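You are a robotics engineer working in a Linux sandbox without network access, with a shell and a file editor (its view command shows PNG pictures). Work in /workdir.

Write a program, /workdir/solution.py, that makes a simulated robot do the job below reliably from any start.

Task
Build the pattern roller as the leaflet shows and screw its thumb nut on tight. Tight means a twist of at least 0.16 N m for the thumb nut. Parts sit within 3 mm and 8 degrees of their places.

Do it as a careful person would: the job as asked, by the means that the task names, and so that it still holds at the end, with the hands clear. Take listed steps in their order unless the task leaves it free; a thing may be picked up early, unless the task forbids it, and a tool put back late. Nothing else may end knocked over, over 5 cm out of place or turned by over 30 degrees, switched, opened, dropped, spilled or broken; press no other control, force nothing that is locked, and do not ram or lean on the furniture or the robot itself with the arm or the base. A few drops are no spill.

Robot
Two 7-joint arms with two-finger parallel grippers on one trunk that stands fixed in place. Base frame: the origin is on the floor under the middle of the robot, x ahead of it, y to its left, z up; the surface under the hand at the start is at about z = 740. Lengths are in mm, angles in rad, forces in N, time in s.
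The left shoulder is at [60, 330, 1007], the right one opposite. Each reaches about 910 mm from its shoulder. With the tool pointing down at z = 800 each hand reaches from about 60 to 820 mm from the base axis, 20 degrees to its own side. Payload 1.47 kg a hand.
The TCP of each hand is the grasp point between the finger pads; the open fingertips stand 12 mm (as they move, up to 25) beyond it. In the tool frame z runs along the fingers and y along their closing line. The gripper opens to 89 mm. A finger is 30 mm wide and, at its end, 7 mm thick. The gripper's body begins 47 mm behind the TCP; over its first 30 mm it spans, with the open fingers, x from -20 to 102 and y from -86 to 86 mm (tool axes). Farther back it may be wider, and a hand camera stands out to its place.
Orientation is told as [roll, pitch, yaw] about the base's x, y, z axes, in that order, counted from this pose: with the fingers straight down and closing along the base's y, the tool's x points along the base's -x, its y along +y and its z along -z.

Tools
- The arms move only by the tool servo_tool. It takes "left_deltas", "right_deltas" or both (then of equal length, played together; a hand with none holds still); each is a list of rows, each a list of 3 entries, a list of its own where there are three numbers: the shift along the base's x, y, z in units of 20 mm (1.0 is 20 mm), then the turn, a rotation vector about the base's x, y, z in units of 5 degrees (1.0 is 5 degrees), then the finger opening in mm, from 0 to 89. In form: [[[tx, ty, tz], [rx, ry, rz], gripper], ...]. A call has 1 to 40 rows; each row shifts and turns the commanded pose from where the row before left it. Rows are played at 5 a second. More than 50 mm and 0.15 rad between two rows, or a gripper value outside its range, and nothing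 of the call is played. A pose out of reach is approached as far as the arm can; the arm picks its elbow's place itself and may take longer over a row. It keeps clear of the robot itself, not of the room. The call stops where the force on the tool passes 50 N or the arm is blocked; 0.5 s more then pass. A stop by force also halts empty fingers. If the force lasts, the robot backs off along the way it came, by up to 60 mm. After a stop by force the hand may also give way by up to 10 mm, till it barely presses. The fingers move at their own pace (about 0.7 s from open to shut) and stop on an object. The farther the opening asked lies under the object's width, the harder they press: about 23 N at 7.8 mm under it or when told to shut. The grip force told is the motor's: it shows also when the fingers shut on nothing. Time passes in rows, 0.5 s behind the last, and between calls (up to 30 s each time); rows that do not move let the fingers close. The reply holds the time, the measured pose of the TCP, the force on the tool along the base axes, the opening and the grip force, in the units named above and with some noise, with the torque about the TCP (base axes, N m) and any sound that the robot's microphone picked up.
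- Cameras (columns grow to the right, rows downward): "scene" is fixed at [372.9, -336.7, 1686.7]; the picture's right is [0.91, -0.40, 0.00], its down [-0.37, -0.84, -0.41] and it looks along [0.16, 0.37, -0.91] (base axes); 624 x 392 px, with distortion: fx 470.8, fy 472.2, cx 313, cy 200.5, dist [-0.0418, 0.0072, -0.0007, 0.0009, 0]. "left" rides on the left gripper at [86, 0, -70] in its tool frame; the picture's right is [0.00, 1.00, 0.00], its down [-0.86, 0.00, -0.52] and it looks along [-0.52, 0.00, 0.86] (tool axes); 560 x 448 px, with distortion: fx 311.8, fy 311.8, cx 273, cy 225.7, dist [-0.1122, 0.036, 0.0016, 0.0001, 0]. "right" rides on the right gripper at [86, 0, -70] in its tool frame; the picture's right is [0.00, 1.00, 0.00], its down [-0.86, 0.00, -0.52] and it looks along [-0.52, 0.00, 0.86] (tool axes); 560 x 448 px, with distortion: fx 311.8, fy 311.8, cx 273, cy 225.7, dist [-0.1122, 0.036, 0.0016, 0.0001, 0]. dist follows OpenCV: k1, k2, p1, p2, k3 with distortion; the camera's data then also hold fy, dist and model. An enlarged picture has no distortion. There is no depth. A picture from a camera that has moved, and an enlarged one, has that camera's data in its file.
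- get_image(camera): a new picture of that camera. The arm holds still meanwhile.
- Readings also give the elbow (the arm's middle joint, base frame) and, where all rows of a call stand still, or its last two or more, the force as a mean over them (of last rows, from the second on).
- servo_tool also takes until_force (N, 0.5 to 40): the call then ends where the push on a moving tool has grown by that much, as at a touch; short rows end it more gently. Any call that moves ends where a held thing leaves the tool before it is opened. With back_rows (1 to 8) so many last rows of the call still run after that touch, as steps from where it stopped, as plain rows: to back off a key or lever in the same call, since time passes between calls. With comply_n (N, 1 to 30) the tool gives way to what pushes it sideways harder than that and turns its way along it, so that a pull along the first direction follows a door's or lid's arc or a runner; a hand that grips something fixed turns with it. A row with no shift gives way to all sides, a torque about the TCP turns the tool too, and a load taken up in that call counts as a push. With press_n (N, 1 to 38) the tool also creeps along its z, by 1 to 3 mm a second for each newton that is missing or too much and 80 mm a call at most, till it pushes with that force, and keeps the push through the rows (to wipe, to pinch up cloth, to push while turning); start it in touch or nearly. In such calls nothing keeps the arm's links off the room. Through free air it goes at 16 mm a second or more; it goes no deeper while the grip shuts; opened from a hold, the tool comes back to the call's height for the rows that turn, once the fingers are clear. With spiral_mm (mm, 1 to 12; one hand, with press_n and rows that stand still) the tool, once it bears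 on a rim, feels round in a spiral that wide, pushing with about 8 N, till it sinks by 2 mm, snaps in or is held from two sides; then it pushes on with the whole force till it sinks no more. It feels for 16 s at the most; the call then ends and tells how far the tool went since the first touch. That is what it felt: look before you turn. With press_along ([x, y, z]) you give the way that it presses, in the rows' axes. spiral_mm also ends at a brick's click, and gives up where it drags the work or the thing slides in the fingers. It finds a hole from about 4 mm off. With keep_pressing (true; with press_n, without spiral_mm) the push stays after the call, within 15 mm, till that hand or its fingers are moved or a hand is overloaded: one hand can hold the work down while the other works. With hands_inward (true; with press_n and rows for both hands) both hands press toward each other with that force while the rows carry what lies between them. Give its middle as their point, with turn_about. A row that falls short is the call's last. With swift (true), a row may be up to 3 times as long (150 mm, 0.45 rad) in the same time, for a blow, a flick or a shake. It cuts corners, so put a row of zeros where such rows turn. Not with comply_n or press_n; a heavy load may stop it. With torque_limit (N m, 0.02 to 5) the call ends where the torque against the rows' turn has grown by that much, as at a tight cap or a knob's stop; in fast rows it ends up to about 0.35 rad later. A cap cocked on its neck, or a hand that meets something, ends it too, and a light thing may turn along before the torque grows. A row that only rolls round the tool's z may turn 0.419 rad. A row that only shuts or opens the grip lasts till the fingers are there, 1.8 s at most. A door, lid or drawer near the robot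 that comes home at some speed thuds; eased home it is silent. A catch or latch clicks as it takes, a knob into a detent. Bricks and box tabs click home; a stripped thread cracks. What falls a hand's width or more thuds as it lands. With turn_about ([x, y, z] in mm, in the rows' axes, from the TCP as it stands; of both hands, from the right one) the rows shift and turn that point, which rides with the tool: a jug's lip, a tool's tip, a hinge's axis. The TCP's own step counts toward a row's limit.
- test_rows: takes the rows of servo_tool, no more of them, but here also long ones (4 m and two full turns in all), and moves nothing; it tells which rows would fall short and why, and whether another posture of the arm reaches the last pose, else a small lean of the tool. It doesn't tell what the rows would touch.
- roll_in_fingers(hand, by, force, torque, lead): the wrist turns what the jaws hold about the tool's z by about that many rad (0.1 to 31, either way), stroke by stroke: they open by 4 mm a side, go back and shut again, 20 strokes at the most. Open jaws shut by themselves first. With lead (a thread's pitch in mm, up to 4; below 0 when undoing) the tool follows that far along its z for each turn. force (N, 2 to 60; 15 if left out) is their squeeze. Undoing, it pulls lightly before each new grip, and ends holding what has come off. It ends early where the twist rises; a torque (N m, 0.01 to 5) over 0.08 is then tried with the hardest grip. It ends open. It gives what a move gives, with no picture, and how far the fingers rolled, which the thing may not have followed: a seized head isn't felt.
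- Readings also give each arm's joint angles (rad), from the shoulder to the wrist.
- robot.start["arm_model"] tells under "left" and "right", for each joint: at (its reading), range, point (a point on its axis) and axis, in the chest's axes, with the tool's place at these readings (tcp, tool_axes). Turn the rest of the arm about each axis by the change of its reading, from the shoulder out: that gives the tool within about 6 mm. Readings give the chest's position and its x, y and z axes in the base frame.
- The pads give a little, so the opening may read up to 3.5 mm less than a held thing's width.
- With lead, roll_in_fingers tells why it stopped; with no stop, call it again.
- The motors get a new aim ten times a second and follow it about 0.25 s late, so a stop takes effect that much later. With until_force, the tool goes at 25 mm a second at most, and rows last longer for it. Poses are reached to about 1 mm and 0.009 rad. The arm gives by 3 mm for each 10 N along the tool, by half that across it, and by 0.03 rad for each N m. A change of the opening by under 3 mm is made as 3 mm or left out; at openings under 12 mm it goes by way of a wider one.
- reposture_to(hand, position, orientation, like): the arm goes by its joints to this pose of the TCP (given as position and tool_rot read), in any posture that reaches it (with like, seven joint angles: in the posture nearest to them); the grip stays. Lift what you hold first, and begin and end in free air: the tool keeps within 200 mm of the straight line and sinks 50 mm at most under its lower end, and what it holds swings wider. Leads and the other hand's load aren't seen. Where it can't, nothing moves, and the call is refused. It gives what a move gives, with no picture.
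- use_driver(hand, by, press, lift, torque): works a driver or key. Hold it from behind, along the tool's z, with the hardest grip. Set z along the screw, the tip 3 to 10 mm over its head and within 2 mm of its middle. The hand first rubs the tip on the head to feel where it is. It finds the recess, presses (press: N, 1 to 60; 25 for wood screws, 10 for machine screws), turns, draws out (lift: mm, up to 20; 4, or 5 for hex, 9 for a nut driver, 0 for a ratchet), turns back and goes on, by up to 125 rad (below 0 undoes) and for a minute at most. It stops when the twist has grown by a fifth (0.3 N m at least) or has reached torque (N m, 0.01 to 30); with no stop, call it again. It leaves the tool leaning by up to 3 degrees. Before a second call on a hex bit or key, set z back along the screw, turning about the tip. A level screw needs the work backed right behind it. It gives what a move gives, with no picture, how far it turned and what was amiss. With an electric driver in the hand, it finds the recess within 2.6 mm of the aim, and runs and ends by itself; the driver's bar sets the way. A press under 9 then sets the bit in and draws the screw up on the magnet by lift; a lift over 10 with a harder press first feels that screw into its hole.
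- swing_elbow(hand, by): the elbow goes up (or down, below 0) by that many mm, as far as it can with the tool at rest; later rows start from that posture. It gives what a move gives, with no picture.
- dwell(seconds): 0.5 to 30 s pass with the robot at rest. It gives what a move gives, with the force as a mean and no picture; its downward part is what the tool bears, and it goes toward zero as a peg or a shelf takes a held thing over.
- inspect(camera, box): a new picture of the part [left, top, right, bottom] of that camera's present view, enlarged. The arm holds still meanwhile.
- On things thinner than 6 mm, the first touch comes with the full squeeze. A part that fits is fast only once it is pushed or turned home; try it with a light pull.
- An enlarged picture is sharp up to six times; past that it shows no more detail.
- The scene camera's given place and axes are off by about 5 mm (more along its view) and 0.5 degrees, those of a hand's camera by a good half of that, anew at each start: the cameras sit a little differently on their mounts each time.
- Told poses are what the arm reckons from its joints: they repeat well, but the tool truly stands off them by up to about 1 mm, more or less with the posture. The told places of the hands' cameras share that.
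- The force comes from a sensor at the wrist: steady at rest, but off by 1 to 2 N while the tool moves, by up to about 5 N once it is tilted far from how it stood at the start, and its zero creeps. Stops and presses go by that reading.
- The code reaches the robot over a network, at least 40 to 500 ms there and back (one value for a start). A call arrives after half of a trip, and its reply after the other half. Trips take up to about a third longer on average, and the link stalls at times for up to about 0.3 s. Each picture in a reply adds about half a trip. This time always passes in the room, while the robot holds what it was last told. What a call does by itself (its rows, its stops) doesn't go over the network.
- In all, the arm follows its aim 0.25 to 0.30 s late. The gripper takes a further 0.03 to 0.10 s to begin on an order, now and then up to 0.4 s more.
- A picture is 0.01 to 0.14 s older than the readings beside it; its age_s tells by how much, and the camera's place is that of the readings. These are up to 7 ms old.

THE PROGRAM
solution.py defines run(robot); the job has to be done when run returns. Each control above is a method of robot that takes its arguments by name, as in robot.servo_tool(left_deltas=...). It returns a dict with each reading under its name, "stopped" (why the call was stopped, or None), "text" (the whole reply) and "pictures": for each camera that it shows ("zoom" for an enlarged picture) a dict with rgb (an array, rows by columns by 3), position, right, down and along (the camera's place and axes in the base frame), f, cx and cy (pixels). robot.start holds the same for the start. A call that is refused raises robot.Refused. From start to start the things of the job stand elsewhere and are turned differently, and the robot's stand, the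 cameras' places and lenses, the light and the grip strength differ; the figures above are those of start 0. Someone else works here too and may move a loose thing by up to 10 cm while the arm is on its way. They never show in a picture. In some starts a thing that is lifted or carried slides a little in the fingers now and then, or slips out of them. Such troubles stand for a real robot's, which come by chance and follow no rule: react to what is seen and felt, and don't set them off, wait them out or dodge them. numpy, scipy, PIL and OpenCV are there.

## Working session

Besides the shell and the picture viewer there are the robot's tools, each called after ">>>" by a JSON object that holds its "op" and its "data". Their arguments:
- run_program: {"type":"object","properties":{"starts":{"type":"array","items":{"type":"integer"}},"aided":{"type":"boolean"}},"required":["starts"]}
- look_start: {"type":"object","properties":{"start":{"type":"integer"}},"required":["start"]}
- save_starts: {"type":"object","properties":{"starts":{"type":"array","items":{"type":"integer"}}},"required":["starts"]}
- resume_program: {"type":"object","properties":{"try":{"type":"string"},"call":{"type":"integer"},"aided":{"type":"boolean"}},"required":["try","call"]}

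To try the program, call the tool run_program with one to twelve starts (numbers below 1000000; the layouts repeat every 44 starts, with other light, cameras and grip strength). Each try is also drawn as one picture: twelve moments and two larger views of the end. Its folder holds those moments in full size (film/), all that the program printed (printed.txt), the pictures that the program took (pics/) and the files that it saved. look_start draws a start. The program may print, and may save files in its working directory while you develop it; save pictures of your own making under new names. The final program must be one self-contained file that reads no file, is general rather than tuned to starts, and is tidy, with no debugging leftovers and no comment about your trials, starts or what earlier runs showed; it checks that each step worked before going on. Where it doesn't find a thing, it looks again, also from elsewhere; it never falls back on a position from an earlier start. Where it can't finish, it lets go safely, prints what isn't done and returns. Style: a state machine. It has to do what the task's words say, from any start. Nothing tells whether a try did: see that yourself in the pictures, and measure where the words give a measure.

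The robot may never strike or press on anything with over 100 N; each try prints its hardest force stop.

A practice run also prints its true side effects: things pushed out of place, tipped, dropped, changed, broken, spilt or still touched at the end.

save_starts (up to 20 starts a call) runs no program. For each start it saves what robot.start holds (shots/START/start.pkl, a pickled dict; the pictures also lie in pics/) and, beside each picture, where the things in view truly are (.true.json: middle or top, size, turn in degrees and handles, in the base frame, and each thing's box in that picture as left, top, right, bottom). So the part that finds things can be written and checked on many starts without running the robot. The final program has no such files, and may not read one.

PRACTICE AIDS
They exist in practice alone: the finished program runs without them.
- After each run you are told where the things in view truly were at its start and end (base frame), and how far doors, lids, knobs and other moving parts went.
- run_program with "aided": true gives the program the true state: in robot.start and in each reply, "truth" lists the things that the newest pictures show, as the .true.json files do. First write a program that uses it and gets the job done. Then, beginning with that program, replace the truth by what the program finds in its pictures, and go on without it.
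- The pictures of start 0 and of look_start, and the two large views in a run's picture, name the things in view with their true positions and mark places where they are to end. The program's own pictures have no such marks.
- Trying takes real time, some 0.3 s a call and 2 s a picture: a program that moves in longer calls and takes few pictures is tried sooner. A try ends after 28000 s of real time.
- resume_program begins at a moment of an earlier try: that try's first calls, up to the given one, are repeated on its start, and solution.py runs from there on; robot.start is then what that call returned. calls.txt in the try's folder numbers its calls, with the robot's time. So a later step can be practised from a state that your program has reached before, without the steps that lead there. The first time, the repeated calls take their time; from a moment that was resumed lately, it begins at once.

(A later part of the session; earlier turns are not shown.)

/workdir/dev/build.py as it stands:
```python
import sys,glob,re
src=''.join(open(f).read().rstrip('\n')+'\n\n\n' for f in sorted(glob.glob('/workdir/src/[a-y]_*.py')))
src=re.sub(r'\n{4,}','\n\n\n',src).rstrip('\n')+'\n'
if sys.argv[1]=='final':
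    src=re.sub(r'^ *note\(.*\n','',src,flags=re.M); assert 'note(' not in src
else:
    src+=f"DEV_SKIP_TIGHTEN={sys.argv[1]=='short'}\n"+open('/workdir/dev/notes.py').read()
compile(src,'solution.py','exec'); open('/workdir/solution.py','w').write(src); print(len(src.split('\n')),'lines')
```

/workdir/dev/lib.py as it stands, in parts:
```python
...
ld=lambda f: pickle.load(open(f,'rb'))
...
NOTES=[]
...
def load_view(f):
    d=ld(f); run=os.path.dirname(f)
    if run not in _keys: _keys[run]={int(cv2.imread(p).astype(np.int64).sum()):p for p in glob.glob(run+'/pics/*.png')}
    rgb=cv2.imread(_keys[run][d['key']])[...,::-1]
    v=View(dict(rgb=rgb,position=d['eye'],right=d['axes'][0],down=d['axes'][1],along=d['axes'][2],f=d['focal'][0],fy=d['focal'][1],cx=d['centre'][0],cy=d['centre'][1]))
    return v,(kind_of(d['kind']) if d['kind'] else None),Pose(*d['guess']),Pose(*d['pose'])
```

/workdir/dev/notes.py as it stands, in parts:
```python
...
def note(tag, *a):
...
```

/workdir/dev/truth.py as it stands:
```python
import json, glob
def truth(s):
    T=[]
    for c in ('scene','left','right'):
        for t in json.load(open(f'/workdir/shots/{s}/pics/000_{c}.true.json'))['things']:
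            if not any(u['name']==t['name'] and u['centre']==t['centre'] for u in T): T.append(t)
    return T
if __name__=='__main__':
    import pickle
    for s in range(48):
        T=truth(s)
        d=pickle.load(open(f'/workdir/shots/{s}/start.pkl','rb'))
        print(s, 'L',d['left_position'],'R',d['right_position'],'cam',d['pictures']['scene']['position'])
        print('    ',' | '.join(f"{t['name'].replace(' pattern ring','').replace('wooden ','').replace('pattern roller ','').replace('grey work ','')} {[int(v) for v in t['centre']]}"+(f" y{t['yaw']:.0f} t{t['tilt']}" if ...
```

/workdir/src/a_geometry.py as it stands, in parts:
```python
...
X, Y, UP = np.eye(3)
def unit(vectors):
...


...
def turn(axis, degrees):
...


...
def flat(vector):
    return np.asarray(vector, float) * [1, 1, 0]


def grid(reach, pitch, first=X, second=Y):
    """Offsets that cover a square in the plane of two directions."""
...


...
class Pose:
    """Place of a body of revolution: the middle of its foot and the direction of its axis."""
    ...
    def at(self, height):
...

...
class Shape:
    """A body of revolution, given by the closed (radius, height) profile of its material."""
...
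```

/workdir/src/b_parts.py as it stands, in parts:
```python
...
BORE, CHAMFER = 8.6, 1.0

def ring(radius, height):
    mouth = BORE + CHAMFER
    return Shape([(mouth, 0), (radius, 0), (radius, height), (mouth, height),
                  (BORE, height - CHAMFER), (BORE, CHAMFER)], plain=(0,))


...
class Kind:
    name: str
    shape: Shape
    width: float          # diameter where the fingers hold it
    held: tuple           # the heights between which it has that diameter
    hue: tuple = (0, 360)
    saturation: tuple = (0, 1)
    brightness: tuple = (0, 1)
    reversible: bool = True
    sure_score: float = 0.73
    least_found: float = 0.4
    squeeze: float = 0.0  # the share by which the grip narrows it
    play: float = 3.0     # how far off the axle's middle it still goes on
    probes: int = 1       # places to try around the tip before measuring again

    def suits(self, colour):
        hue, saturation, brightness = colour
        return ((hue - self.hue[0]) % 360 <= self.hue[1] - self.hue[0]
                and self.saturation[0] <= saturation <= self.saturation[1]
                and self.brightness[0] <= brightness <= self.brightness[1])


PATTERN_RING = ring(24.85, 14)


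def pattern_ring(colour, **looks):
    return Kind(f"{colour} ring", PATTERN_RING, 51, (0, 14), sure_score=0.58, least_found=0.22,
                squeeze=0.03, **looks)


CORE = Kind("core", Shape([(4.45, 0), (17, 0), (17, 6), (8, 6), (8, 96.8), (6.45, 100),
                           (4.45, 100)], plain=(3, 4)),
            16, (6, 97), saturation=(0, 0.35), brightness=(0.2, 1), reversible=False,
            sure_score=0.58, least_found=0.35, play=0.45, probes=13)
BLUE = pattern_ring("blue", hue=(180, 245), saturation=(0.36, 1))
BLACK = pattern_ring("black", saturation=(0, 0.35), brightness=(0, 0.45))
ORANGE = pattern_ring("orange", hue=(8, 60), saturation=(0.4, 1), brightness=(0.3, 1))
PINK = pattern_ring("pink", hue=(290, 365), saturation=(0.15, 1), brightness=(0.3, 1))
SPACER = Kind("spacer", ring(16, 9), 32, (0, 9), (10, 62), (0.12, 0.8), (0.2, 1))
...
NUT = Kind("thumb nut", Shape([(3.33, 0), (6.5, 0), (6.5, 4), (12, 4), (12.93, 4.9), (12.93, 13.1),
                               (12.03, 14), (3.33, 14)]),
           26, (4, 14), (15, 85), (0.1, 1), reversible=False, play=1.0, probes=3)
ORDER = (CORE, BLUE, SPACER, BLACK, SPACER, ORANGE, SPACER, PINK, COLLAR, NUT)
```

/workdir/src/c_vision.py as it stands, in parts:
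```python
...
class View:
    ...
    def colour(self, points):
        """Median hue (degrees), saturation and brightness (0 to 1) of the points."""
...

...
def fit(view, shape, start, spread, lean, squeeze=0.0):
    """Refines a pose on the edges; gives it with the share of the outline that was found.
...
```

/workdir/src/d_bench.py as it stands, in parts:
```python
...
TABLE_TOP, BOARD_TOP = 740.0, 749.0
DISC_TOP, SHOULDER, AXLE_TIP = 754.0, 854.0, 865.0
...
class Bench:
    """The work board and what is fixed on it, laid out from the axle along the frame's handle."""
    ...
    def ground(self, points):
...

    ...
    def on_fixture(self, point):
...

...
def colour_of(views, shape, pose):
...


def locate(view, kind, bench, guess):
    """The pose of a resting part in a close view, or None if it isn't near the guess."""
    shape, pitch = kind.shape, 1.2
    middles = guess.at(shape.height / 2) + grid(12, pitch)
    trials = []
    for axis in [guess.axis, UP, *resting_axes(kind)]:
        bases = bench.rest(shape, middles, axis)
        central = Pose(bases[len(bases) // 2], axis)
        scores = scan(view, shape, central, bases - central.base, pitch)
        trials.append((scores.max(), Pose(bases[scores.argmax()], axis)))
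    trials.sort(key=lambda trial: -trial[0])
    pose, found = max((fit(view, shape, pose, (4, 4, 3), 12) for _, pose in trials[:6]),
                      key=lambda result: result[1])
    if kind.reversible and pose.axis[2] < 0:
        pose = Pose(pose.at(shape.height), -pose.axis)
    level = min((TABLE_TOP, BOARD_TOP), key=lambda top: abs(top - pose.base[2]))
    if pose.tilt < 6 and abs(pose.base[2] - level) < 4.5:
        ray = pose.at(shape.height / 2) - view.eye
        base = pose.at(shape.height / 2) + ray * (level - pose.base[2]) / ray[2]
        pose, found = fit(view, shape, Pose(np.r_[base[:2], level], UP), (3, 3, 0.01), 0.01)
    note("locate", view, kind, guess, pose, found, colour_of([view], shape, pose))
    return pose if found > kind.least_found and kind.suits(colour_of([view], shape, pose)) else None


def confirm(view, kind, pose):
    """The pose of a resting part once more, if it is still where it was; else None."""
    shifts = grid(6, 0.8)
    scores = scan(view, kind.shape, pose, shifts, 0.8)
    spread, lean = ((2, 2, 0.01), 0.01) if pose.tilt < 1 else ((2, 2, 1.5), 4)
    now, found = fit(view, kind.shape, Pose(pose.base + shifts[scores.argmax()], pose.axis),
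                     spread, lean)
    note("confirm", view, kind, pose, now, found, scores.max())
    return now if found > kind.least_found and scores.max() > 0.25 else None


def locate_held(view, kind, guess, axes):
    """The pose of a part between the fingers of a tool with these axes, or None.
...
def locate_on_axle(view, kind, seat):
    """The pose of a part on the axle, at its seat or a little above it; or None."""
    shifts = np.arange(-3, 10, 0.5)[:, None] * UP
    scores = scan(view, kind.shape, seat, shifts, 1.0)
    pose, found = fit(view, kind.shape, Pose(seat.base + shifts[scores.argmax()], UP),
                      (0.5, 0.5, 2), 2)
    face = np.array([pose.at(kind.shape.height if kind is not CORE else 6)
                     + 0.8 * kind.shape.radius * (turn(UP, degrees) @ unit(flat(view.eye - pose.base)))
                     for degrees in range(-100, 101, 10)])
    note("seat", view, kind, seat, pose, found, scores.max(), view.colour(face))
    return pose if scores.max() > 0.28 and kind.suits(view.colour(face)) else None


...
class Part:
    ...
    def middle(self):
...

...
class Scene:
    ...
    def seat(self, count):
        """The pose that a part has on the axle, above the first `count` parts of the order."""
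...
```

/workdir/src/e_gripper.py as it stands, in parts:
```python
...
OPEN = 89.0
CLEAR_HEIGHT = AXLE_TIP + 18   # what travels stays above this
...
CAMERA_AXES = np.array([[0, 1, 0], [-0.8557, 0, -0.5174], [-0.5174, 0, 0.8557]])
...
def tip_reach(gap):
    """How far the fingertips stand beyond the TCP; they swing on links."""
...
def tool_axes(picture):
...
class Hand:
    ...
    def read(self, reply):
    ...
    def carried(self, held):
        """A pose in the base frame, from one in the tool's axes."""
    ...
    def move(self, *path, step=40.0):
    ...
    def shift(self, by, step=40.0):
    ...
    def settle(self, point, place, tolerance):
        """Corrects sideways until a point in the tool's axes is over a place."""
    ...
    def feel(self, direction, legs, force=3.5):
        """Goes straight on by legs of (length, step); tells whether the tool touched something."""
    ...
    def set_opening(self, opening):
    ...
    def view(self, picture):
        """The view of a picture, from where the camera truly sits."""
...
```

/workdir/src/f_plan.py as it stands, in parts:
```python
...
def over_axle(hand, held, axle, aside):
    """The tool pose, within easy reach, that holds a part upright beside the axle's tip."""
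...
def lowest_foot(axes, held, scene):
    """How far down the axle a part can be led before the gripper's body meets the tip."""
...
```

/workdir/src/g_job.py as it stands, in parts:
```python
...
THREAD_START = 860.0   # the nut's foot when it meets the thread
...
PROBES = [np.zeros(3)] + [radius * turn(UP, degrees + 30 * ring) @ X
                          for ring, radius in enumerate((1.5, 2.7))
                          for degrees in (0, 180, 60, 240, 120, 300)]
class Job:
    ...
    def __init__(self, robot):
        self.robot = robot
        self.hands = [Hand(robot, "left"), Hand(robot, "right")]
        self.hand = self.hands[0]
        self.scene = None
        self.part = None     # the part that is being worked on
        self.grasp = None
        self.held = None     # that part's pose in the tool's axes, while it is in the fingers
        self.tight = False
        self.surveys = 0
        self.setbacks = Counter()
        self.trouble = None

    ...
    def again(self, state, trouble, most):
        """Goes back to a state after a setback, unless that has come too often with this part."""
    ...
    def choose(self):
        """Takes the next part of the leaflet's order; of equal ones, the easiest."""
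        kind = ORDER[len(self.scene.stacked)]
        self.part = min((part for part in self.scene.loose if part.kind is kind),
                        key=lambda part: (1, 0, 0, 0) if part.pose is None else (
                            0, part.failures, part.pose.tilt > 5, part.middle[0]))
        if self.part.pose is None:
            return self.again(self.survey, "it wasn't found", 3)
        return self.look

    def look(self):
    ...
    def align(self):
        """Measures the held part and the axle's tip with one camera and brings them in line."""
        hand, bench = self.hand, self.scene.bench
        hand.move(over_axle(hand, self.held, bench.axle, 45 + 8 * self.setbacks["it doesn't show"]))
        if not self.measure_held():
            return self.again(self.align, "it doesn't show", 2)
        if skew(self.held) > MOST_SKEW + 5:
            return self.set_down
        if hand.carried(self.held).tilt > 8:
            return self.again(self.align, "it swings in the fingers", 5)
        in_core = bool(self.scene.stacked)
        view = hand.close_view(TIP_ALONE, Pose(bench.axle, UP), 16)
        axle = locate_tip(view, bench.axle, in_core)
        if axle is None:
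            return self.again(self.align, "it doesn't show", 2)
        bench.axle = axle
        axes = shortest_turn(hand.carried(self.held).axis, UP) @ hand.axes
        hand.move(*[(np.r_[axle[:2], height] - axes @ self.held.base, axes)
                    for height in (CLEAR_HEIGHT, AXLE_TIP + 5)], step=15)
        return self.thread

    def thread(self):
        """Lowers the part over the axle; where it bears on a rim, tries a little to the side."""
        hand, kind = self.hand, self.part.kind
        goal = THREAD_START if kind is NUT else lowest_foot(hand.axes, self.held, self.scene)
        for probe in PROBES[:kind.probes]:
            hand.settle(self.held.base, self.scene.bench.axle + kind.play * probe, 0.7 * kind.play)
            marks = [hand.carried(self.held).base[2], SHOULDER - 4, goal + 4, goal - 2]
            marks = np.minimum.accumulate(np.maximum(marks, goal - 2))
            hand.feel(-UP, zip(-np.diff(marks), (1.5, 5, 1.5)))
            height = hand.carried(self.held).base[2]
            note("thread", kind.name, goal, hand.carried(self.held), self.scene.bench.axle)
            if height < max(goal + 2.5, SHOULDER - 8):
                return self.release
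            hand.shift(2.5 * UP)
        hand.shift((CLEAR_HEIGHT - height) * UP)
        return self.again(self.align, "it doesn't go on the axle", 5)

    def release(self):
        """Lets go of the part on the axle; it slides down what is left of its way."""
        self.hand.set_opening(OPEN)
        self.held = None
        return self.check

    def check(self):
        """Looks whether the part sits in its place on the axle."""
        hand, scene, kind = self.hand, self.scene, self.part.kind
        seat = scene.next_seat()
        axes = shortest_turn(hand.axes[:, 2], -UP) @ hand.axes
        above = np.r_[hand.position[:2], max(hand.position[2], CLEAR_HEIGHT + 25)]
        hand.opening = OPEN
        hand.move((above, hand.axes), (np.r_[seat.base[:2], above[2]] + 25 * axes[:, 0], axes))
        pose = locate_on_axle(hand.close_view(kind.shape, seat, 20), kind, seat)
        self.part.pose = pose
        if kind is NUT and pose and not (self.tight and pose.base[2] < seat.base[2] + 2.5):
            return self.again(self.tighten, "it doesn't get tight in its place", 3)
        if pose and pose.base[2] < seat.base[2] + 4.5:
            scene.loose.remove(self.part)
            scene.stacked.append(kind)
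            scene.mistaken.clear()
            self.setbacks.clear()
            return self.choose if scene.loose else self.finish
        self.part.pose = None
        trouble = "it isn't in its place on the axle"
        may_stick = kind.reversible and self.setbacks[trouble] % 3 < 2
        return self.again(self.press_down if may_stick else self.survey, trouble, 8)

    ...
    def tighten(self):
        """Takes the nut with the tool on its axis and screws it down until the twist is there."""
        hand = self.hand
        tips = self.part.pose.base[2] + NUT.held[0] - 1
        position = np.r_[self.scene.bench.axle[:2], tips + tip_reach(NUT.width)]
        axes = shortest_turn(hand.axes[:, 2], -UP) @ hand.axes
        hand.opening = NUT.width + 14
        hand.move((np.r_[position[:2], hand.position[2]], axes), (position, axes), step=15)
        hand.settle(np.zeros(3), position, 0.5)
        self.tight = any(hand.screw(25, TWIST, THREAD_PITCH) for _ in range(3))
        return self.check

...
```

```bash
cd /workdir; python - <<'E'
import re
p='src/b_parts.py'; s=open(p).read()
s=s.replace('''def ring(radius, height):
    mouth = BORE + CHAMFER
    return Shape([(mouth, 0), (radius, 0), (radius, height), (mouth, height),
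                  (BORE, height - CHAMFER), (BORE, CHAMFER)], plain=(0,))
''','''def ring(radius, height, ribs=()):
    """A ring with a chamfered bore; `ribs` is the profile of what stands out all around it."""
    mouth = BORE + CHAMFER
    return Shape([(mouth, 0), (radius, 0), *ribs, (radius, height), (mouth, height),
                  (BORE, height - CHAMFER), (BORE, CHAMFER)], plain=(0, 2, 5) if ribs else (0,))
''')
s=s.replace('''PATTERN_RING = ring(24.85, 14)


def pattern_ring(colour, **looks):
    return Kind(f"{colour} ring", PATTERN_RING, 51,''','''STUDDED = ring(24.85, 14)
RIBBED = ring(24.85, 14, ribs=[(24.85, 1.7), (26, 1.7), (26, 12.3), (24.85, 12.3)])


def pattern_ring(colour, shape, **looks):
    return Kind(f"{colour} ring", shape, 51,''')
s=s.replace('pattern_ring("blue", ','pattern_ring("blue", STUDDED, ').replace('pattern_ring("black", ','pattern_ring("black", STUDDED, ').replace('pattern_ring("orange", ','pattern_ring("orange", STUDDED, ').replace('pattern_ring("pink", ','pattern_ring("pink", RIBBED, ')
open(p,'w').write(s)
E
cat > dev/t10.py <<'E'
exec(open('/workdir/dev/lib.py').read())
import re
def bench_of(run):
    l=[l for l in open(run+'/log.txt') if ' bench ' in l][0]
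    a,d=[np.array(x.split(),float) for x in re.findall(r'\[(.*?)\]',l)]
    return Bench(a,a+100*d)
if __name__=='__main__':
  for run in sorted(glob.glob('runs/012_start*')):
    b=bench_of(run)
    for f in sorted(glob.glob(run+'/o*.pk')):
        d=ld(f)
        if d['kind']!='pink ring': continue
        v,k,g,p=load_view(f); NOTES.clear()
        if 'locate' in f: r=locate(v,k,b,g); last=r
        elif 'confirm' in f: r=confirm(v,k,last)
        elif 'seat' in f: r=locate_on_axle(v,k,g)
        else:
            R=v.axes.T@CAMERA_AXES if False else None
            pk=ld(run+'/p'+os.path.basename(f)[1:4]+'.pk')[1]
            r=locate_held(v,k,g,tool_axes(pk))
        n=NOTES[-1]; print(f[5:],n[4].base,f'{n[4].tilt:.1f}',*[np.round(x,2) for x in n[5:]],'| old',p.base,f'{p.tilt:.1f}')
E
python dev/t10.py; cat dev/t6.py | head -30
```

```text
012_start0/o056_locate.pk [577.33  75.16 749.  ] 0.0 0.79 [339.58   0.51   0.93] | old [577.35  75.15 749.  ] 0.0
012_start0/o057_confirm.pk [577.89  75.32 749.  ] 0.0 0.79 0.89 | old [577.89  75.3  749.  ] 0.0
012_start0/o058_held.pk [489.34   0.01 881.94] 0.1 0.84 0.82 | old [489.67   0.02 882.23] 0.1
012_start0/o060_seat.pk [535.08  -0.42 828.25] 0.1 0.69 0.76 [336.95   0.48   0.96] | old [535.04  -0.42 828.23] 0.1
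012_start1/o062_locate.pk [747.66 138.91 749.  ] 0.0 0.78 [341.11   0.48   0.83] | old [748.69 139.67 758.41] 6.8
012_start1/o063_confirm.pk [747.88 139.61 749.  ] 0.0 0.79 0.89 | old [752.92 139.1  756.62] 5.8
012_start1/o064_held.pk [533.09 -50.75 874.96] 6.2 0.83 0.6 | old [533.92 -50.74 875.7 ] 5.7
012_start1/o066_seat.pk [584.66 -51.41 828.39] 0.2 0.67 0.76 [341.45   0.46   0.83] | old [584.69 -51.41 828.41] 0.3
012_start2/o062_locate.pk [645.36 117.3  749.  ] 0.0 0.74 [338.4    0.51   0.93] | old [645.38 117.29 749.  ] 0.0
012_start2/o063_confirm.pk [645.13 118.23 749.  ] 0.0 0.74 0.83 | old [645.13 118.23 749.  ] 0.0
012_start2/o064_held.pk [489.23  50.44 881.83] 0.3 0.81 0.8 | old [489.32  50.45 881.9 ] 0.2
012_start2/o066_held.pk [490.16  50.54 882.46] 0.2 0.8 0.81 | old [490.52  50.54 882.77] 0.1
012_start2/o068_seat.pk [535.69  49.82 827.21] 0.4 0.64 0.7 [336.72   0.49   0.86] | old [535.53  49.82 827.13] 0.3
012_start5/o056_locate.pk [765.52 158.59 749.  ] 0.0 0.71 [334.78   0.49   0.78] | old [767.04 158.14 757.2 ] 10.3
012_start5/o057_confirm.pk [765.1  158.36 749.  ] 0.0 0.75 0.79 | old [768.5  158.76 754.99] 4.0
012_start5/o058_held.pk [536.09  49.68 876.68] 4.1 0.75 0.65 | old [537.46  49.63 878.1 ] 3.1
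012_start5/o060_seat.pk [585.01  50.73 828.84] 0.3 0.64 0.67 [335.07   0.47   0.73] | old [585.11  50.72 828.92] 0.4
012_start9/o056_locate.pk [770.39 148.25 749.  ] 0.0 0.8 [336.69   0.52   0.87] | old [770.43 148.24 755.99] 0.3
012_start9/o057_confirm.pk [770.47 147.83 749.  ] 0.0 0.81 0.82 | old [774.44 147.68 755.99] 0.3
012_start9/o058_held.pk [535.77  49.34 875.55] 0.6 0.78 0.7 | old [536.78  49.35 876.65] 0.4
012_start9/o060_seat.pk [584.8   50.09 829.47] 0.4 0.71 0.77 [338.05   0.49   0.97] | old [585.02  50.09 829.64] 0.2
import sys; sys.path.insert(0,'dev')
from lib import *
from truth import truth
class FH(Hand):
    def __init__(s,side): s.side=side; s.outward=1 if side=='left' else -1; s.shoulder=np.array([60,330*s.outward,1007]); s.position=np.array([500,0,980.])
    def can_reach(s,*p): return all(s.stretch(*q)<.995 for q in p)
L,R=FH('left'),FH('right')
def true_scene(s):
    T=truth(s); T=T+truth(s+44) if s<4 else T
    bd=[t for t in T if 'board' in t['name']]
    c=np.array(bd[0]['centre']) if bd else np.array({10:[605,-100,0],21:[655,50,0],22:[655,-50,0]}[s])
    ax=c+[-70,0,0]; b=Bench(ax,ax+X*130); sc=Scene(b); used=[]
    for p in sc.loose:
        t=[t for t in T if kind_of(t['name']) is p.kind and t['centre'] not in used][0]; used.append(t['centre']); m=np.array(t['centre'],float)
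        n=UP
        if t['tilt']:
            d=-X if b.local(m)[0]<-50 else -Y
            n=UP*np.cos(np.radians(t['tilt']))+d*np.sin(np.radians(t['tilt']))
            base=m-n*p.kind.shape.height/2; base[2]=740-p.kind.shape.lowest(n)[2]
            if p.kind is NUT and t['tilt']<60: base[0]+=0
        else: base=np.r_[m[:2],749]
        p.pose=Pose(base,n)
    return sc
if __name__=='__main__':
  for s in (map(int,sys.argv[1:]) if sys.argv[1:] else range(44)):
    sc=true_scene(s); o=[]; t0=time.time()
    for p in list(sc.loose):
        g=plan_grasp(p,sc,(L,R) if p.middle[1]>0 else (R,L))
        if g is None: o.append(p.kind.name+' NONE')
        elif g.cost>.9:
```

```bash
cd /workdir; for s in 9 0 5; do echo == $s; awk '/STATE align thumb/{f=1} f' runs/012_start$s/log.txt | cut -c1-190; done; for s in 0 1 2 5 9; do grep " tip " runs/012_start$s/log.txt | cut -c1-120 | awk '{printf "%s %s | ", $5,$6} END {print ""}'; done
```

```text
== 9
 362.4 STATE align thumb nut cpu 41
 364.4      l [539.1, 48.2, 908.7] [0.002, 0.002, 3.14] F [0.4, -0.4, -0.3] Tz 0.00 gap 25.60 23.50 j7 0.32
 364.4 held 70 thumb nut P[539.44  47.84 883.03]^[0.42 0.73]t1 d [ 0.24 -0.5   0.23] 0.78 0.77
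 364.4 tip 71 None P[585.05  49.43 749.  ]^[-0.  0.]t0 d [ 0.3  -0.26  0.  ] 0.72 0.66
 367.2      l [585.1, 50.5, 896.4] [-0.012, 0.012, 3.138] F [0.2, -0.5, -0.4] Tz 0.00 gap 25.60 23.50 j7 0.27
 367.2 STATE thread thumb nut cpu 42
 368.3      l [584.5, 49.1, 895.9] [-0.012, 0.012, 3.138] F [0.4, -0.4, -0.5] Tz 0.01 gap 25.60 23.10 j7 0.27
 370.6      l [584.5, 49.1, 889.2] [-0.014, 0.01, 3.138] F [0.4, -0.4, -0.5] Tz 0.00 gap 25.60 23.90 j7 0.27 stopped in row 8 (left hand): TOUCH
 370.6 thread thumb nut 860.00 P[585.04  49.15 863.53]^[-0.04 -0.18]t0 [585.05  49.43 749.  ]
 371.6      l [584.6, 49.3, 892.6] [-0.012, 0.012, 3.138] F [0.2, -0.5, -0.8] Tz 0.00 gap 25.60 23.60 j7 0.27
 372.8      l [585.9, 48.7, 892.2] [-0.012, 0.012, 3.138] F [-0.2, -0.4, -0.4] Tz 0.00 gap 25.60 23.90 j7 0.27
 373.9      l [585.4, 49.5, 892.1] [-0.012, 0.012, 3.138] F [-0.1, -0.3, -0.3] Tz 0.00 gap 25.60 23.40 j7 0.27
 375.4      l [585.3, 49.6, 889.5] [-0.014, 0.01, 3.138] F [0.3, -0.2, -0.2] Tz 0.01 gap 25.60 23.30 j7 0.27 stopped in row 4 (left hand): TOUCH
 375.4 thread thumb nut 860.00 P[585.84  49.65 863.83]^[-0.04 -0.18]t0 [585.05  49.43 749.  ]
 376.6      l [585.4, 49.6, 892.1] [-0.012, 0.012, 3.138] F [0.3, -0.2, 0.0] Tz 0.01 gap 25.60 23.50 j7 0.27
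 377.7      l [583.2, 50.0, 892.0] [-0.012, 0.012, 3.138] F [0.2, -0.4, -0.2] Tz 0.00 gap 25.60 23.50 j7 0.27
 379.9      l [583.9, 49.8, 885.9] [-0.01, 0.012, 3.138] F [0.4, 0.0, 0.7] Tz 0.00 gap 25.60 23.70 j7 0.27 stopped in row 6 (left hand): TOUCH
 379.9 thread thumb nut 860.00 P[584.5   49.75 860.23]^[-0.15  0.05]t0 [585.05  49.43 749.  ]
 379.9 STATE release thumb nut cpu 42
 381.6      l [583.6, 49.3, 885.9] [-0.019, 0.009, 3.137] F [0.1, -0.3, 0.4] Tz 0.00 gap 88.60 0.00 j7 0.27
 381.6 STATE check thumb nut cpu 42
 382.9      l [609.9, 49.8, 908.1] [0.005, 0.0, 3.136] F [0.7, -0.2, 0.1] Tz 0.00 gap 88.60 0.00 j7 0.24
 382.9 seat 72 thumb nut P[584.99  50.7  861.42]^[0.12 0.06]t0 d [-0.06  1.28  7.42] 0.80 0.48 [52.18  0.49  0.98]
 382.9 AGAIN it doesn't get tight in its place 1
 382.9 STATE tighten thumb nut cpu 42
== 0
 383.7 STATE align thumb nut cpu 38
 385.4      l [488.0, -1.0, 909.1] [0.004, 0.002, -3.138] F [-0.4, 0.5, -0.6] Tz 0.00 gap 25.70 20.10 j7 0.60
 385.4 held 70 thumb nut P[488.52  -1.5  883.05]^[0.47 1.9 ]t2 d [ 0.15 -1.1   0.25] 0.78 0.66
 385.4 tip 71 None P[534.8   -0.84 749.  ]^[-0.  0.]t0 d [ 0.93 -0.95  0.  ] 0.70 0.52
 388.4      l [534.7, -0.9, 896.1] [-0.026, 0.012, -3.138] F [-0.2, 0.5, -0.3] Tz 0.00 gap 25.70 20.30 j7 0.54
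 388.4 STATE thread thumb nut cpu 38
 389.7      l [534.7, -0.9, 896.3] [-0.026, 0.012, -3.138] F [-0.2, 0.5, -0.3] Tz 0.00 gap 25.70 19.80 j7 0.54
 390.9      l [533.3, -1.5, 896.1] [-0.026, 0.012, -3.138] F [-0.3, 0.5, -0.3] Tz 0.00 gap 25.70 20.20 j7 0.55
 393.6      l [533.9, -0.9, 886.6] [-0.028, 0.012, -3.138] F [0.5, 0.7, 0.3] Tz 0.01 gap 25.70 19.90 j7 0.54 stopped in row 9 (left hand): TOUCH
 393.6 thread thumb nut 860.00 P[534.67  -0.57 860.55]^[-0.09  0.06]t0 [534.8   -0.84 749.  ]
 393.6 STATE release thumb nut cpu 38
 395.6      l [533.6, -1.0, 886.3] [-0.028, 0.012, -3.138] F [-0.4, 0.5, -0.1] Tz 0.00 gap 88.40 0.10 j7 0.54
 395.6 STATE check thumb nut cpu 38
 397.0      l [559.3, -0.7, 907.6] [-0.004, -0.004, -3.138] F [-0.3, 0.6, -0.1] Tz 0.01 gap 88.40 0.00 j7 0.49
 397.0 seat 72 thumb nut P[534.76  -0.36 860.61]^[0.01 0.06]t0 d [-0.04  0.48  6.61] 0.81 0.82 [59.99  0.31  1.  ]
 397.0 AGAIN it doesn't get tight in its place 1
 397.0 STATE tighten thumb nut cpu 38
== 5
 321.6 STATE align thumb nut cpu 40
 323.0      l [540.8, 48.3, 909.7] [0.002, 0.002, 3.142] F [0.2, -0.4, -0.5] Tz -0.02 gap 25.90 25.80 j7 0.46
 323.0 held 70 thumb nut P[540.02  48.15 883.28]^[-0.09  0.4 ]t0 d [-0.16 -0.56  0.18] 0.78 0.80
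 323.0 tip 71 None P[585.09  50.02 749.  ]^[-0.  0.]t0 d [-0.08  0.6   0.  ] 0.60 0.51
 325.3      l [586.1, 50.5, 896.2] [-0.003, -0.007, 3.142] F [0.3, -0.6, -0.5] Tz -0.01 gap 25.90 25.30 j7 0.39
 325.3 STATE thread thumb nut cpu 41
 327.8      l [586.2, 49.8, 886.7] [-0.003, -0.007, 3.14] F [0.6, -0.6, 0.2] Tz -0.02 gap 25.90 24.80 j7 0.39 stopped in row 8 (left hand): TOUCH
 327.8 thread thumb nut 860.00 P[585.18  49.78 860.29]^[0.43 0.12]t0 [585.09  50.02 749.  ]
 327.8 STATE release thumb nut cpu 41
 329.6      l [586.9, 50.6, 886.4] [-0.003, -0.007, 3.14] F [0.4, -0.6, -0.1] Tz -0.01 gap 88.80 0.00 j7 0.39
 329.6 STATE check thumb nut cpu 41
 330.8      l [609.7, 49.7, 908.2] [-0.002, 0.004, 3.14] F [0.3, -0.5, 0.0] Tz -0.02 gap 88.80 0.10 j7 0.38
 330.8 seat 72 thumb nut P[585.32  49.94 860.38]^[-0.03 -0.07]t0 d [ 0.23 -0.07  6.38] 0.83 0.88 [69.12  0.26  0.87]
 330.8 AGAIN it doesn't get tight in its place 1
 330.8 STATE tighten thumb nut cpu 41
P[534.62 -0.53 | P[534.71 -0.61 | P[534.92 0.5 | P[534.74 -0.84 | P[535.42 0.37 | P[535.55 0.12 | P[535.08 0.14 | P[535.09 -0.47 | P[533.87 0.11 | P[534.8 -0.84 | 
P[584.82 -51.28 | P[584.58 -52.27 | P[584.78 -51.09 | P[585.37 -50.23 | P[584.8 -51.39 | P[585.15 -51.08 | P[584.94 -50.37 | P[584.56 -50.35 | P[584.74 -51.46 | P[584.88 -51.44 | P[585.03 -51.83 | 
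P[535. 50.32 | P[534.91 50.33 | P[535.57 50.42 | P[535.21 50.2 | P[535.32 50.14 | P[535.77 50.42 | P[535.2 50.56 | P[534.72 50.76 | P[535.79 50.35 | P[535.42 50.28 | P[535.82 50.16 | P[535.44 49.88 | 
P[584.8 51.27 | P[584.59 51.62 | P[585.52 50.43 | P[585.22 49.87 | P[585.06 50.44 | P[585.21 50.91 | P[585.5 49.86 | P[585.12 50. | P[585.18 49.42 | P[585.09 50.02 | 
P[584.51 50.58 | P[584.53 50.77 | P[585.05 50.36 | P[584.87 49.29 | P[584.95 50.35 | P[584.57 50.61 | P[584.55 49.54 | P[585.11 49.92 | P[584.76 49.69 | P[585.05 49.43 | 
```

```bash
cd /workdir; cat > dev/t11.py <<'E'
import re,sys,numpy as np
for run in sys.argv[1:]:
    hand=None; out={'l':[],'r':[]}
    for l in open(run+'/log.txt'):
        w=l.split()
        if len(w)>2 and w[1] in 'lr' and w[2].startswith('['): hand=w[1]
        elif len(w)>2 and w[1] in('tip','seat'):
            p=np.array(re.search(r'P\[(.*?)\]',l).group(1).split(),float)
            if w[1]=='tip': tip=p
            else: out[hand].append(f"{w[3][:3]}({p[0]-tip[0]:+.1f},{p[1]-tip[1]:+.1f})")
    print(run,'L',*out['l'],' R',*out['r'])
E
python dev/t11.py runs/012_start*; grep -h offset runs/012_start*/log.txt
```

```text
runs/012_start0 L cor(-0.2,-0.2) blu(+0.1,+0.5) bla(-0.0,+0.8) pin(-0.1,+0.0) end(+0.3,-0.6) thu(-0.0,+0.5)  R spa(+0.2,-0.2) spa(+0.2,-0.5) ora(+0.3,-0.1) spa(+0.4,+0.5)
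runs/012_start1 L cor(-0.2,-0.1) blu(+0.1,-0.4) bla(+0.2,+1.1) spa(+0.2,-0.3) pin(-0.0,+0.1) end(+0.2,+0.5) thu(+0.1,+1.1)  R spa(-0.1,+0.6) ora(+0.0,+0.0) spa(+0.2,-0.2)
runs/012_start2 L bla(+0.3,-0.1) spa(+0.3,-0.8) pin(+0.1,-0.5) end(+0.3,-0.6) thu(-0.0,+0.5)  R cor(-0.3,+0.1) blu(-0.0,-0.2) spa(-0.1,-0.3) ora(+0.1,-0.2) spa(+0.3,-0.4)
runs/012_start5 L spa(+0.1,-0.2) bla(+0.2,+0.6) spa(-0.0,+0.7) pin(-0.0,+0.7) end(+0.0,+0.5) thu(+0.2,-0.1)  R cor(+0.0,+0.2) blu(+0.0,-0.6) spa(+0.2,+0.8) ora(-0.0,+0.6)
runs/012_start9 L bla(-0.3,+0.8) spa(+0.3,-0.0) pin(-0.1,+0.2) end(-0.1,+0.2) thu(-0.1,+1.3)  R cor(-0.2,+0.0) blu(-0.1,+0.5) spa(+0.1,+0.2) spa(+0.2,-0.5) ora(+0.1,-0.2)
  21.8 offset left [ 1.66 -1.15  1.05]
  39.9 offset right [-5.25  2.14  1.91]
  22.7 offset left [ 0.55  1.3  -1.41]
  40.9 offset right [-0.6   0.39  0.45]
  21.1 offset left [ 4.56 -0.55 -3.51]
  37.7 offset right [-2.04 -1.02 -1.61]
  19.2 offset left [ 1.17  2.23 -1.76]
  33.6 offset right [-0.2   0.88 -0.19]
  21.1 offset left [-0.23  0.3  -1.34]
  37.9 offset right [ 1.59  1.01 -0.1 ]
```

```bash
cd /workdir; python - <<'E'
def sub(p,a,b):
    s=open(p).read(); assert s.count(a)==1,(p,a,s.count(a)); open(p,'w').write(s.replace(a,b))
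p='src/d_bench.py'
sub(p,'''    level = min((TABLE_TOP, BOARD_TOP), key=lambda top: abs(top - pose.base[2]))
    if pose.tilt < 6 and abs(pose.base[2] - level) < 4.5:
        ray = pose.at(shape.height / 2) - view.eye
        base = pose.at(shape.height / 2) + ray * (level - pose.base[2]) / ray[2]
        pose, found = fit(view, shape, Pose(np.r_[base[:2], level], UP), (3, 3, 0.01), 0.01)
    note("locate", view, kind, guess, pose, found, colour_of([view], shape, pose))
    return pose if found > kind.least_found and kind.suits(colour_of([view], shape, pose)) else None
''','''    middle = pose.at(shape.height / 2)
    ray = (middle - view.eye) / (middle - view.eye)[2]
    for level in set(bench.ground(middle + grid(3, 3))) if pose.tilt < 12 else ():
        base = flat(middle + ray * (level + shape.height / 2 - middle[2])) + level * UP
        standing, share = fit(view, shape, Pose(base, UP), (3, 3, 0.01), 0.01)
        if share + 0.08 > found:
            pose, found = standing, share + 0.08
    note("locate", view, kind, guess, pose, found, colour_of([view], shape, pose))
    least = 0.65 if bench.on_fixture(middle) else 0.42
    return pose if found > least and kind.suits(colour_of([view], shape, pose)) else None
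''')
sub(p,'''    return now if found > kind.least_found and scores.max() > 0.25 else None
''','''    return now if found + scores.max() > 0.7 else None
''')
sub(p,'''    face = np.array([pose.at(kind.shape.height if kind is not CORE else 6)
                     + 0.8 * kind.shape.radius * (turn(UP, degrees) @ unit(flat(view.eye - pose.base)))
                     for degrees in range(-100, 101, 10)])
    note("seat", view, kind, seat, pose, found, scores.max(), view.colour(face))
    return pose if scores.max() > 0.28 and kind.suits(view.colour(face)) else None
''','''    note("seat", view, kind, seat, pose, found, scores.max())
    return pose if found + scores.max() > 0.66 else None
''')
p='src/b_parts.py'
sub(p,'''    least_found: float = 0.4
''','')
sub(p,'''sure_score=0.58, least_found=0.22,
                squeeze=0.03, **looks)''','''sure_score=0.58, squeeze=0.03, **looks)''')
sub(p,'sure_score=0.58, least_found=0.35, play','sure_score=0.58, play')
sub(p,'play=1.0, probes=3','play=0.9, probes=7')
p='src/g_job.py'
s=open(p).read()
a=s.index('    def thread(self):'); b=s.index('    def check(self):')
s=s[:a]+'''    def thread(self):
        """Lowers the part over the axle's tip; where it bears on a rim, tries a little aside."""
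        hand, kind = self.hand, self.part.kind
        goal = THREAD_START if kind is NUT else SHOULDER - 5
        for probe in PROBES[:kind.probes]:
            hand.settle(self.held.base, self.scene.bench.axle + kind.play * probe, 0.7 * kind.play)
            hand.feel(-UP, [(hand.carried(self.held).base[2] - goal + 2, 1.5)])
            height = hand.carried(self.held).base[2]
            note("thread", kind.name, goal, hand.carried(self.held), self.scene.bench.axle)
            if height < goal + 2.4:
                return self.lower
            hand.shift(2.5 * UP)
        hand.shift((CLEAR_HEIGHT - height) * UP)
        return self.again(self.align, "it doesn't go on the axle", 5)

    def lower(self):
        """Leads the part down the axle as far as the gripper can, and lets go."""
        hand = self.hand
        if self.part.kind is not NUT:
            way = hand.carried(self.held).base[2] - lowest_foot(hand.axes, self.held, self.scene)
            hand.feel(-UP, [(way - 4, 5), (min(way, 4) + 1, 1.5)], force=7)
            note("thread", "low", lowest_foot(hand.axes, self.held, self.scene), hand.carried(self.held), self.scene.bench.axle)
        hand.set_opening(OPEN)
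        self.held = None
        return self.check

'''+s[b:]
open(p,'w').write(s)
sub(p,'''        hand.move(over_axle(hand, self.held, bench.axle, 45 + 8 * self.setbacks["it doesn't show"]))
''','''        aside = self.part.kind.shape.radius + 16 + 10 * self.setbacks["it doesn't show"]
        hand.move(over_axle(hand, self.held, bench.axle, aside))
''')
sub(p,'''        if kind is NUT and pose and not (self.tight and pose.base[2] < seat.base[2] + 2.5):
            return self.again(self.tighten, "it doesn't get tight in its place", 3)
''','''        if kind is NUT and pose and self.tight is None:
            return self.tighten
        if kind is NUT and pose and not (self.tight and pose.base[2] < seat.base[2] + 2.5):
            return self.again(self.tighten, "it doesn't get tight in its place", 2)
''')
sub(p,'''        self.tight = False
''','''        self.tight = None    # whether the last screwing ended at the twist
''')
sub(p,'''        position = np.r_[self.scene.bench.axle[:2], tips + tip_reach(NUT.width)]''','''        position = np.r_[self.part.pose.base[:2], tips + tip_reach(NUT.width)]''')
sub(p,'''        if self.part.pose is None:
            return self.again(self.survey, "it wasn't found", 3)
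''','''        if self.part.pose is None:
            on_axle = self.setbacks["it wasn't found"] == 1
            return self.again(self.check if on_axle else self.survey, "it wasn't found", 4)
''')
E
python dev/build.py full; grep -n "least_found" -r src; sed -n 1,40p dev/t8.py; cat dev/t4.py
```

```text
1573 lines
import sys; sys.path.insert(0,'dev')
from lib import *
S=ld('shots/0/start.pkl'); off={h:camera_offset([S['pictures'][h]]) for h in('left','right')}
def K(f):
    n=f.split('_')[-2]; return {'roller':CORE,'wooden':SPACER,'end':COLLAR,'thumb':NUT}.get(n) or kind_of(n)
ims=[]
for f in sorted(glob.glob('runs/008_start0/*_near.pkl')+glob.glob('runs/008_start0/*_far.pkl')):
    d=ld(f); k=K(f); v=hand_view(d['pic'],off[d['hand']])
    g=Pose(np.r_[d['P'][:2],749],UP); sh=grid(4,.4); g=Pose(g.base+sh[scan(v,k.shape,g,sh,.6).argmax()],UP)
    p,q=fit(v,k.shape,g,(2,2,.01),.01); p2,q2=fit(v,k.shape,g,(3,3,3),3)
    pts,dirs=k.shape.outline(p,v.eye,.5); e,gn,w=match_edges(v,pts,dirs,1.5)
    rel=pts-p.base; r=np.hypot(*rel[:,:2].T); o=[]
    for (r0,h0) in k.shape.corners:
        m=(abs(r-r0)<.01)&(abs(rel[:,2]-h0)<.01)&(w>.3)
        if m.sum()>8:
            rad=unit(flat(rel[m])); gg=(gn[m]*rad).sum(1); o.append(f'({r0:.2f},{h0:.1f}) {np.median(e[m]/gg):+.2f}')
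    print(f[-18:-4],(p.base-np.r_[d['P'][:2],749])[:2],f'{q:.2f}','free',p2.base-p.base,f'{p2.tilt:.1f}',*o)
    if k.shape is PATTERN_RING and 'near' in f: ims.append(overlay(v,[(k.shape,p)],1.6))
mont(ims,2,'view/m1.png',1)
import sys; sys.path.insert(0,'dev')
from lib import *
ims=[];lab=[]
for st in (1,2,5,7,9,15,26,28,30,33):
    T=ld(f'runs/009_start{st}/truth.pk'); V,off=survey_views(st); b=find_frame(V); t0=time.time(); sc=Scene(b); sc.update(V,True)
    print(st,f'{time.time()-t0:.0f}s',check(sc,T))
    o=[]
    for f in sorted(glob.glob(f'runs/009_start{st}/*look*.pkl')):
        d=ld(f); k=kind_of(f); v=hand_view(d['pic'],off[d['hand']]); t=min(T,key=lambda t:np.linalg.norm(t['centre']-d['P']))
        part=min([p for p in sc.loose if p.pose is not None],key=lambda p:np.linalg.norm(p.middle-d['P']))
        locate(v,k,b,part.pose); _,_,p,q,c=NOTES[-1]; m=p.at(k.shape.height/2)
        o.append(f"{k.name[:3]} {q:.2f} {np.linalg.norm((m-t['centre'])[:2]):.1f} t{p.tilt:.0f}/{t['tilt']}")
        if t['tilt']>80: ims.append(overlay(v,[(k.shape,p)])); lab.append(st)
    print('      ',' | '.join(o))
mont(ims,4,'view/m1.png',.7,lab)
```

```bash
cd /workdir; sed -i 's/_,_,p,q,c=NOTES\[-1\]/_,_,_,_,p,q,c=NOTES[-1]/' dev/t4.py; timeout 560 python dev/t4.py
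```

```text
1 49s cor 0.89 1 t95/95 | blu 0.85 0 | spa 0.88 1 | bla 0.66 2 | spa 0.88 1 | ora 0.86 0 | spa 0.83 1 | pin 0.89 2 | end 0.89 1 | thu 0.88 1
       cor 0.84 1.6 t95/95 | cor 0.84 1.8 t95/95 | bla 0.90 1.6 t0/0 | end 0.94 2.0 t0/0 | thu 0.92 1.8 t0/0
2 18s cor 0.74 4 | blu 0.84 2 | spa 0.87 2 | bla 0.72 3 | spa 0.86 3 | ora 0.88 3 | spa 0.81 2 | pin 0.89 1 | end 0.93 1 | thu 0.75 1 t20/18
       bla 0.82 1.9 t0/0 | end 0.90 1.5 t0/0 | thu 0.79 2.0 t18/18 | thu 0.86 2.5 t18/18 | cor 0.90 3.4 t0/0 | cor 0.83 3.4 t0/0
5 14s cor 0.80 2 | blu 0.87 1 | spa 0.88 2 | bla 0.72 1 | spa 0.85 2 | ora 0.79 1 | spa 0.79 2 t20/24 | pin 0.86 1 | end 0.91 0 | thu 0.86 3
       bla 0.85 0.3 t0/0 | spa 0.87 0.4 t24/24 | spa 0.87 0.3 t22/24 | end 0.92 0.3 t0/0 | thu 0.92 0.3 t0/0 | cor 0.86 1.4 t0/0 | cor 0.75 1.6 t0/0
7 23s cor 0.81 2 | blu 0.80 0 | spa 0.93 1 | bla 0.67 1 | spa 0.86 3 | ora 0.82 3 | spa 0.84 3 | pin 0.90 2 | end 0.94 1 | thu 0.81 1 t20/19
       cor 1.00 1.6 t0/0 | cor 0.91 1.9 t0/0 | bla 0.93 1.5 t0/0 | end 0.94 1.6 t0/0 | thu 0.82 1.4 t19/19 | thu 0.84 1.7 t19/19
9 6s cor 0.80 2 | blu 0.86 2 | spa 0.88 2 | bla 0.70 1 | spa 0.88 2 | ora 0.84 1 | spa 0.86 2 | pin 0.88 1 | end 0.89 0 | thu 0.85 3
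       bla 0.91 0.7 t0/0 | end 0.96 0.6 t0/0 | thu 0.91 0.9 t0/0 | cor 0.90 1.1 t0/0 | cor 0.84 1.1 t0/0
15 16s cor 0.73 1 | blu 0.87 2 | spa 0.87 0 | bla 0.65 3 | spa 0.78 2 | ora 0.85 1 | spa 0.76 2 t35/32 | pin 0.87 3 | end 0.91 3 | thu 0.85 2
       bla 0.91 1.6 t0/0 | end 0.95 1.9 t0/0 | cor 0.93 1.0 t0/0 | cor 0.85 0.6 t0/0 | spa 0.85 0.1 t32/32 | spa 0.85 0.4 t32/32 | thu 0.92 0.8 t0/0
26 14s cor 0.77 2 | blu 0.85 3 | spa 0.88 1 | bla 0.72 3 | spa 0.86 2 | ora 0.85 3 | spa 0.84 2 | pin 0.90 2 | end 0.92 2 | thu 0.60 2 t52/51
       cor 0.96 0.5 t0/0 | cor 0.88 0.7 t1/0 | bla 0.89 1.0 t0/0 | end 0.95 1.0 t0/0 | thu 0.76 2.0 t51/51 | thu 0.72 1.6 t51/51
28 14s cor 0.78 3 | blu 0.84 2 | spa 0.85 1 | bla 0.72 3 | spa 0.82 2 | ora 0.84 3 | spa 0.41 3 t35/35 | pin 0.86 1 | end 0.93 2 | thu 0.83 4
       bla 0.87 1.7 t0/0 | end 0.94 1.8 t0/0 | thu 0.93 1.6 t0/0 | cor 0.83 0.7 t0/0 | cor 0.83 0.3 t0/0 | spa 0.75 1.4 t35/35 | spa 0.71 1.1 t35/35
30 22s cor 0.77 2 | blu 0.86 1 | spa 0.88 1 | bla 0.68 3 | spa 0.88 1 | ora 0.85 2 | spa 0.83 3 | pin 0.89 2 | end 0.89 2 | thu 0.45 1 t90/90
       cor 0.94 1.6 t0/0 | cor 0.88 1.7 t0/0 | bla 0.89 1.3 t0/0 | end 0.92 1.3 t0/0 | thu 0.74 1.1 t90/90 | thu 0.65 1.3 t90/90
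33 18s cor 0.80 2 | blu 0.80 1 | spa 0.83 1 | bla 0.72 2 | spa 0.73 4 t0/27 | ora 0.80 2 | spa 0.67 1 t35/32 | pin 0.89 3 | end 0.92 2 | thu 0.86 2
       spa 0.81 1.8 t27/27 | spa 0.82 1.9 t21/27 | bla 0.76 1.6 t0/0 | end 0.90 1.7 t0/0 | thu 0.93 1.6 t0/0 | cor 0.89 0.5 t0/0 | cor 0.80 0.4 t0/0 | spa 0.77 0.5 t32/32 | spa 0.80 0.6 t32/32
```

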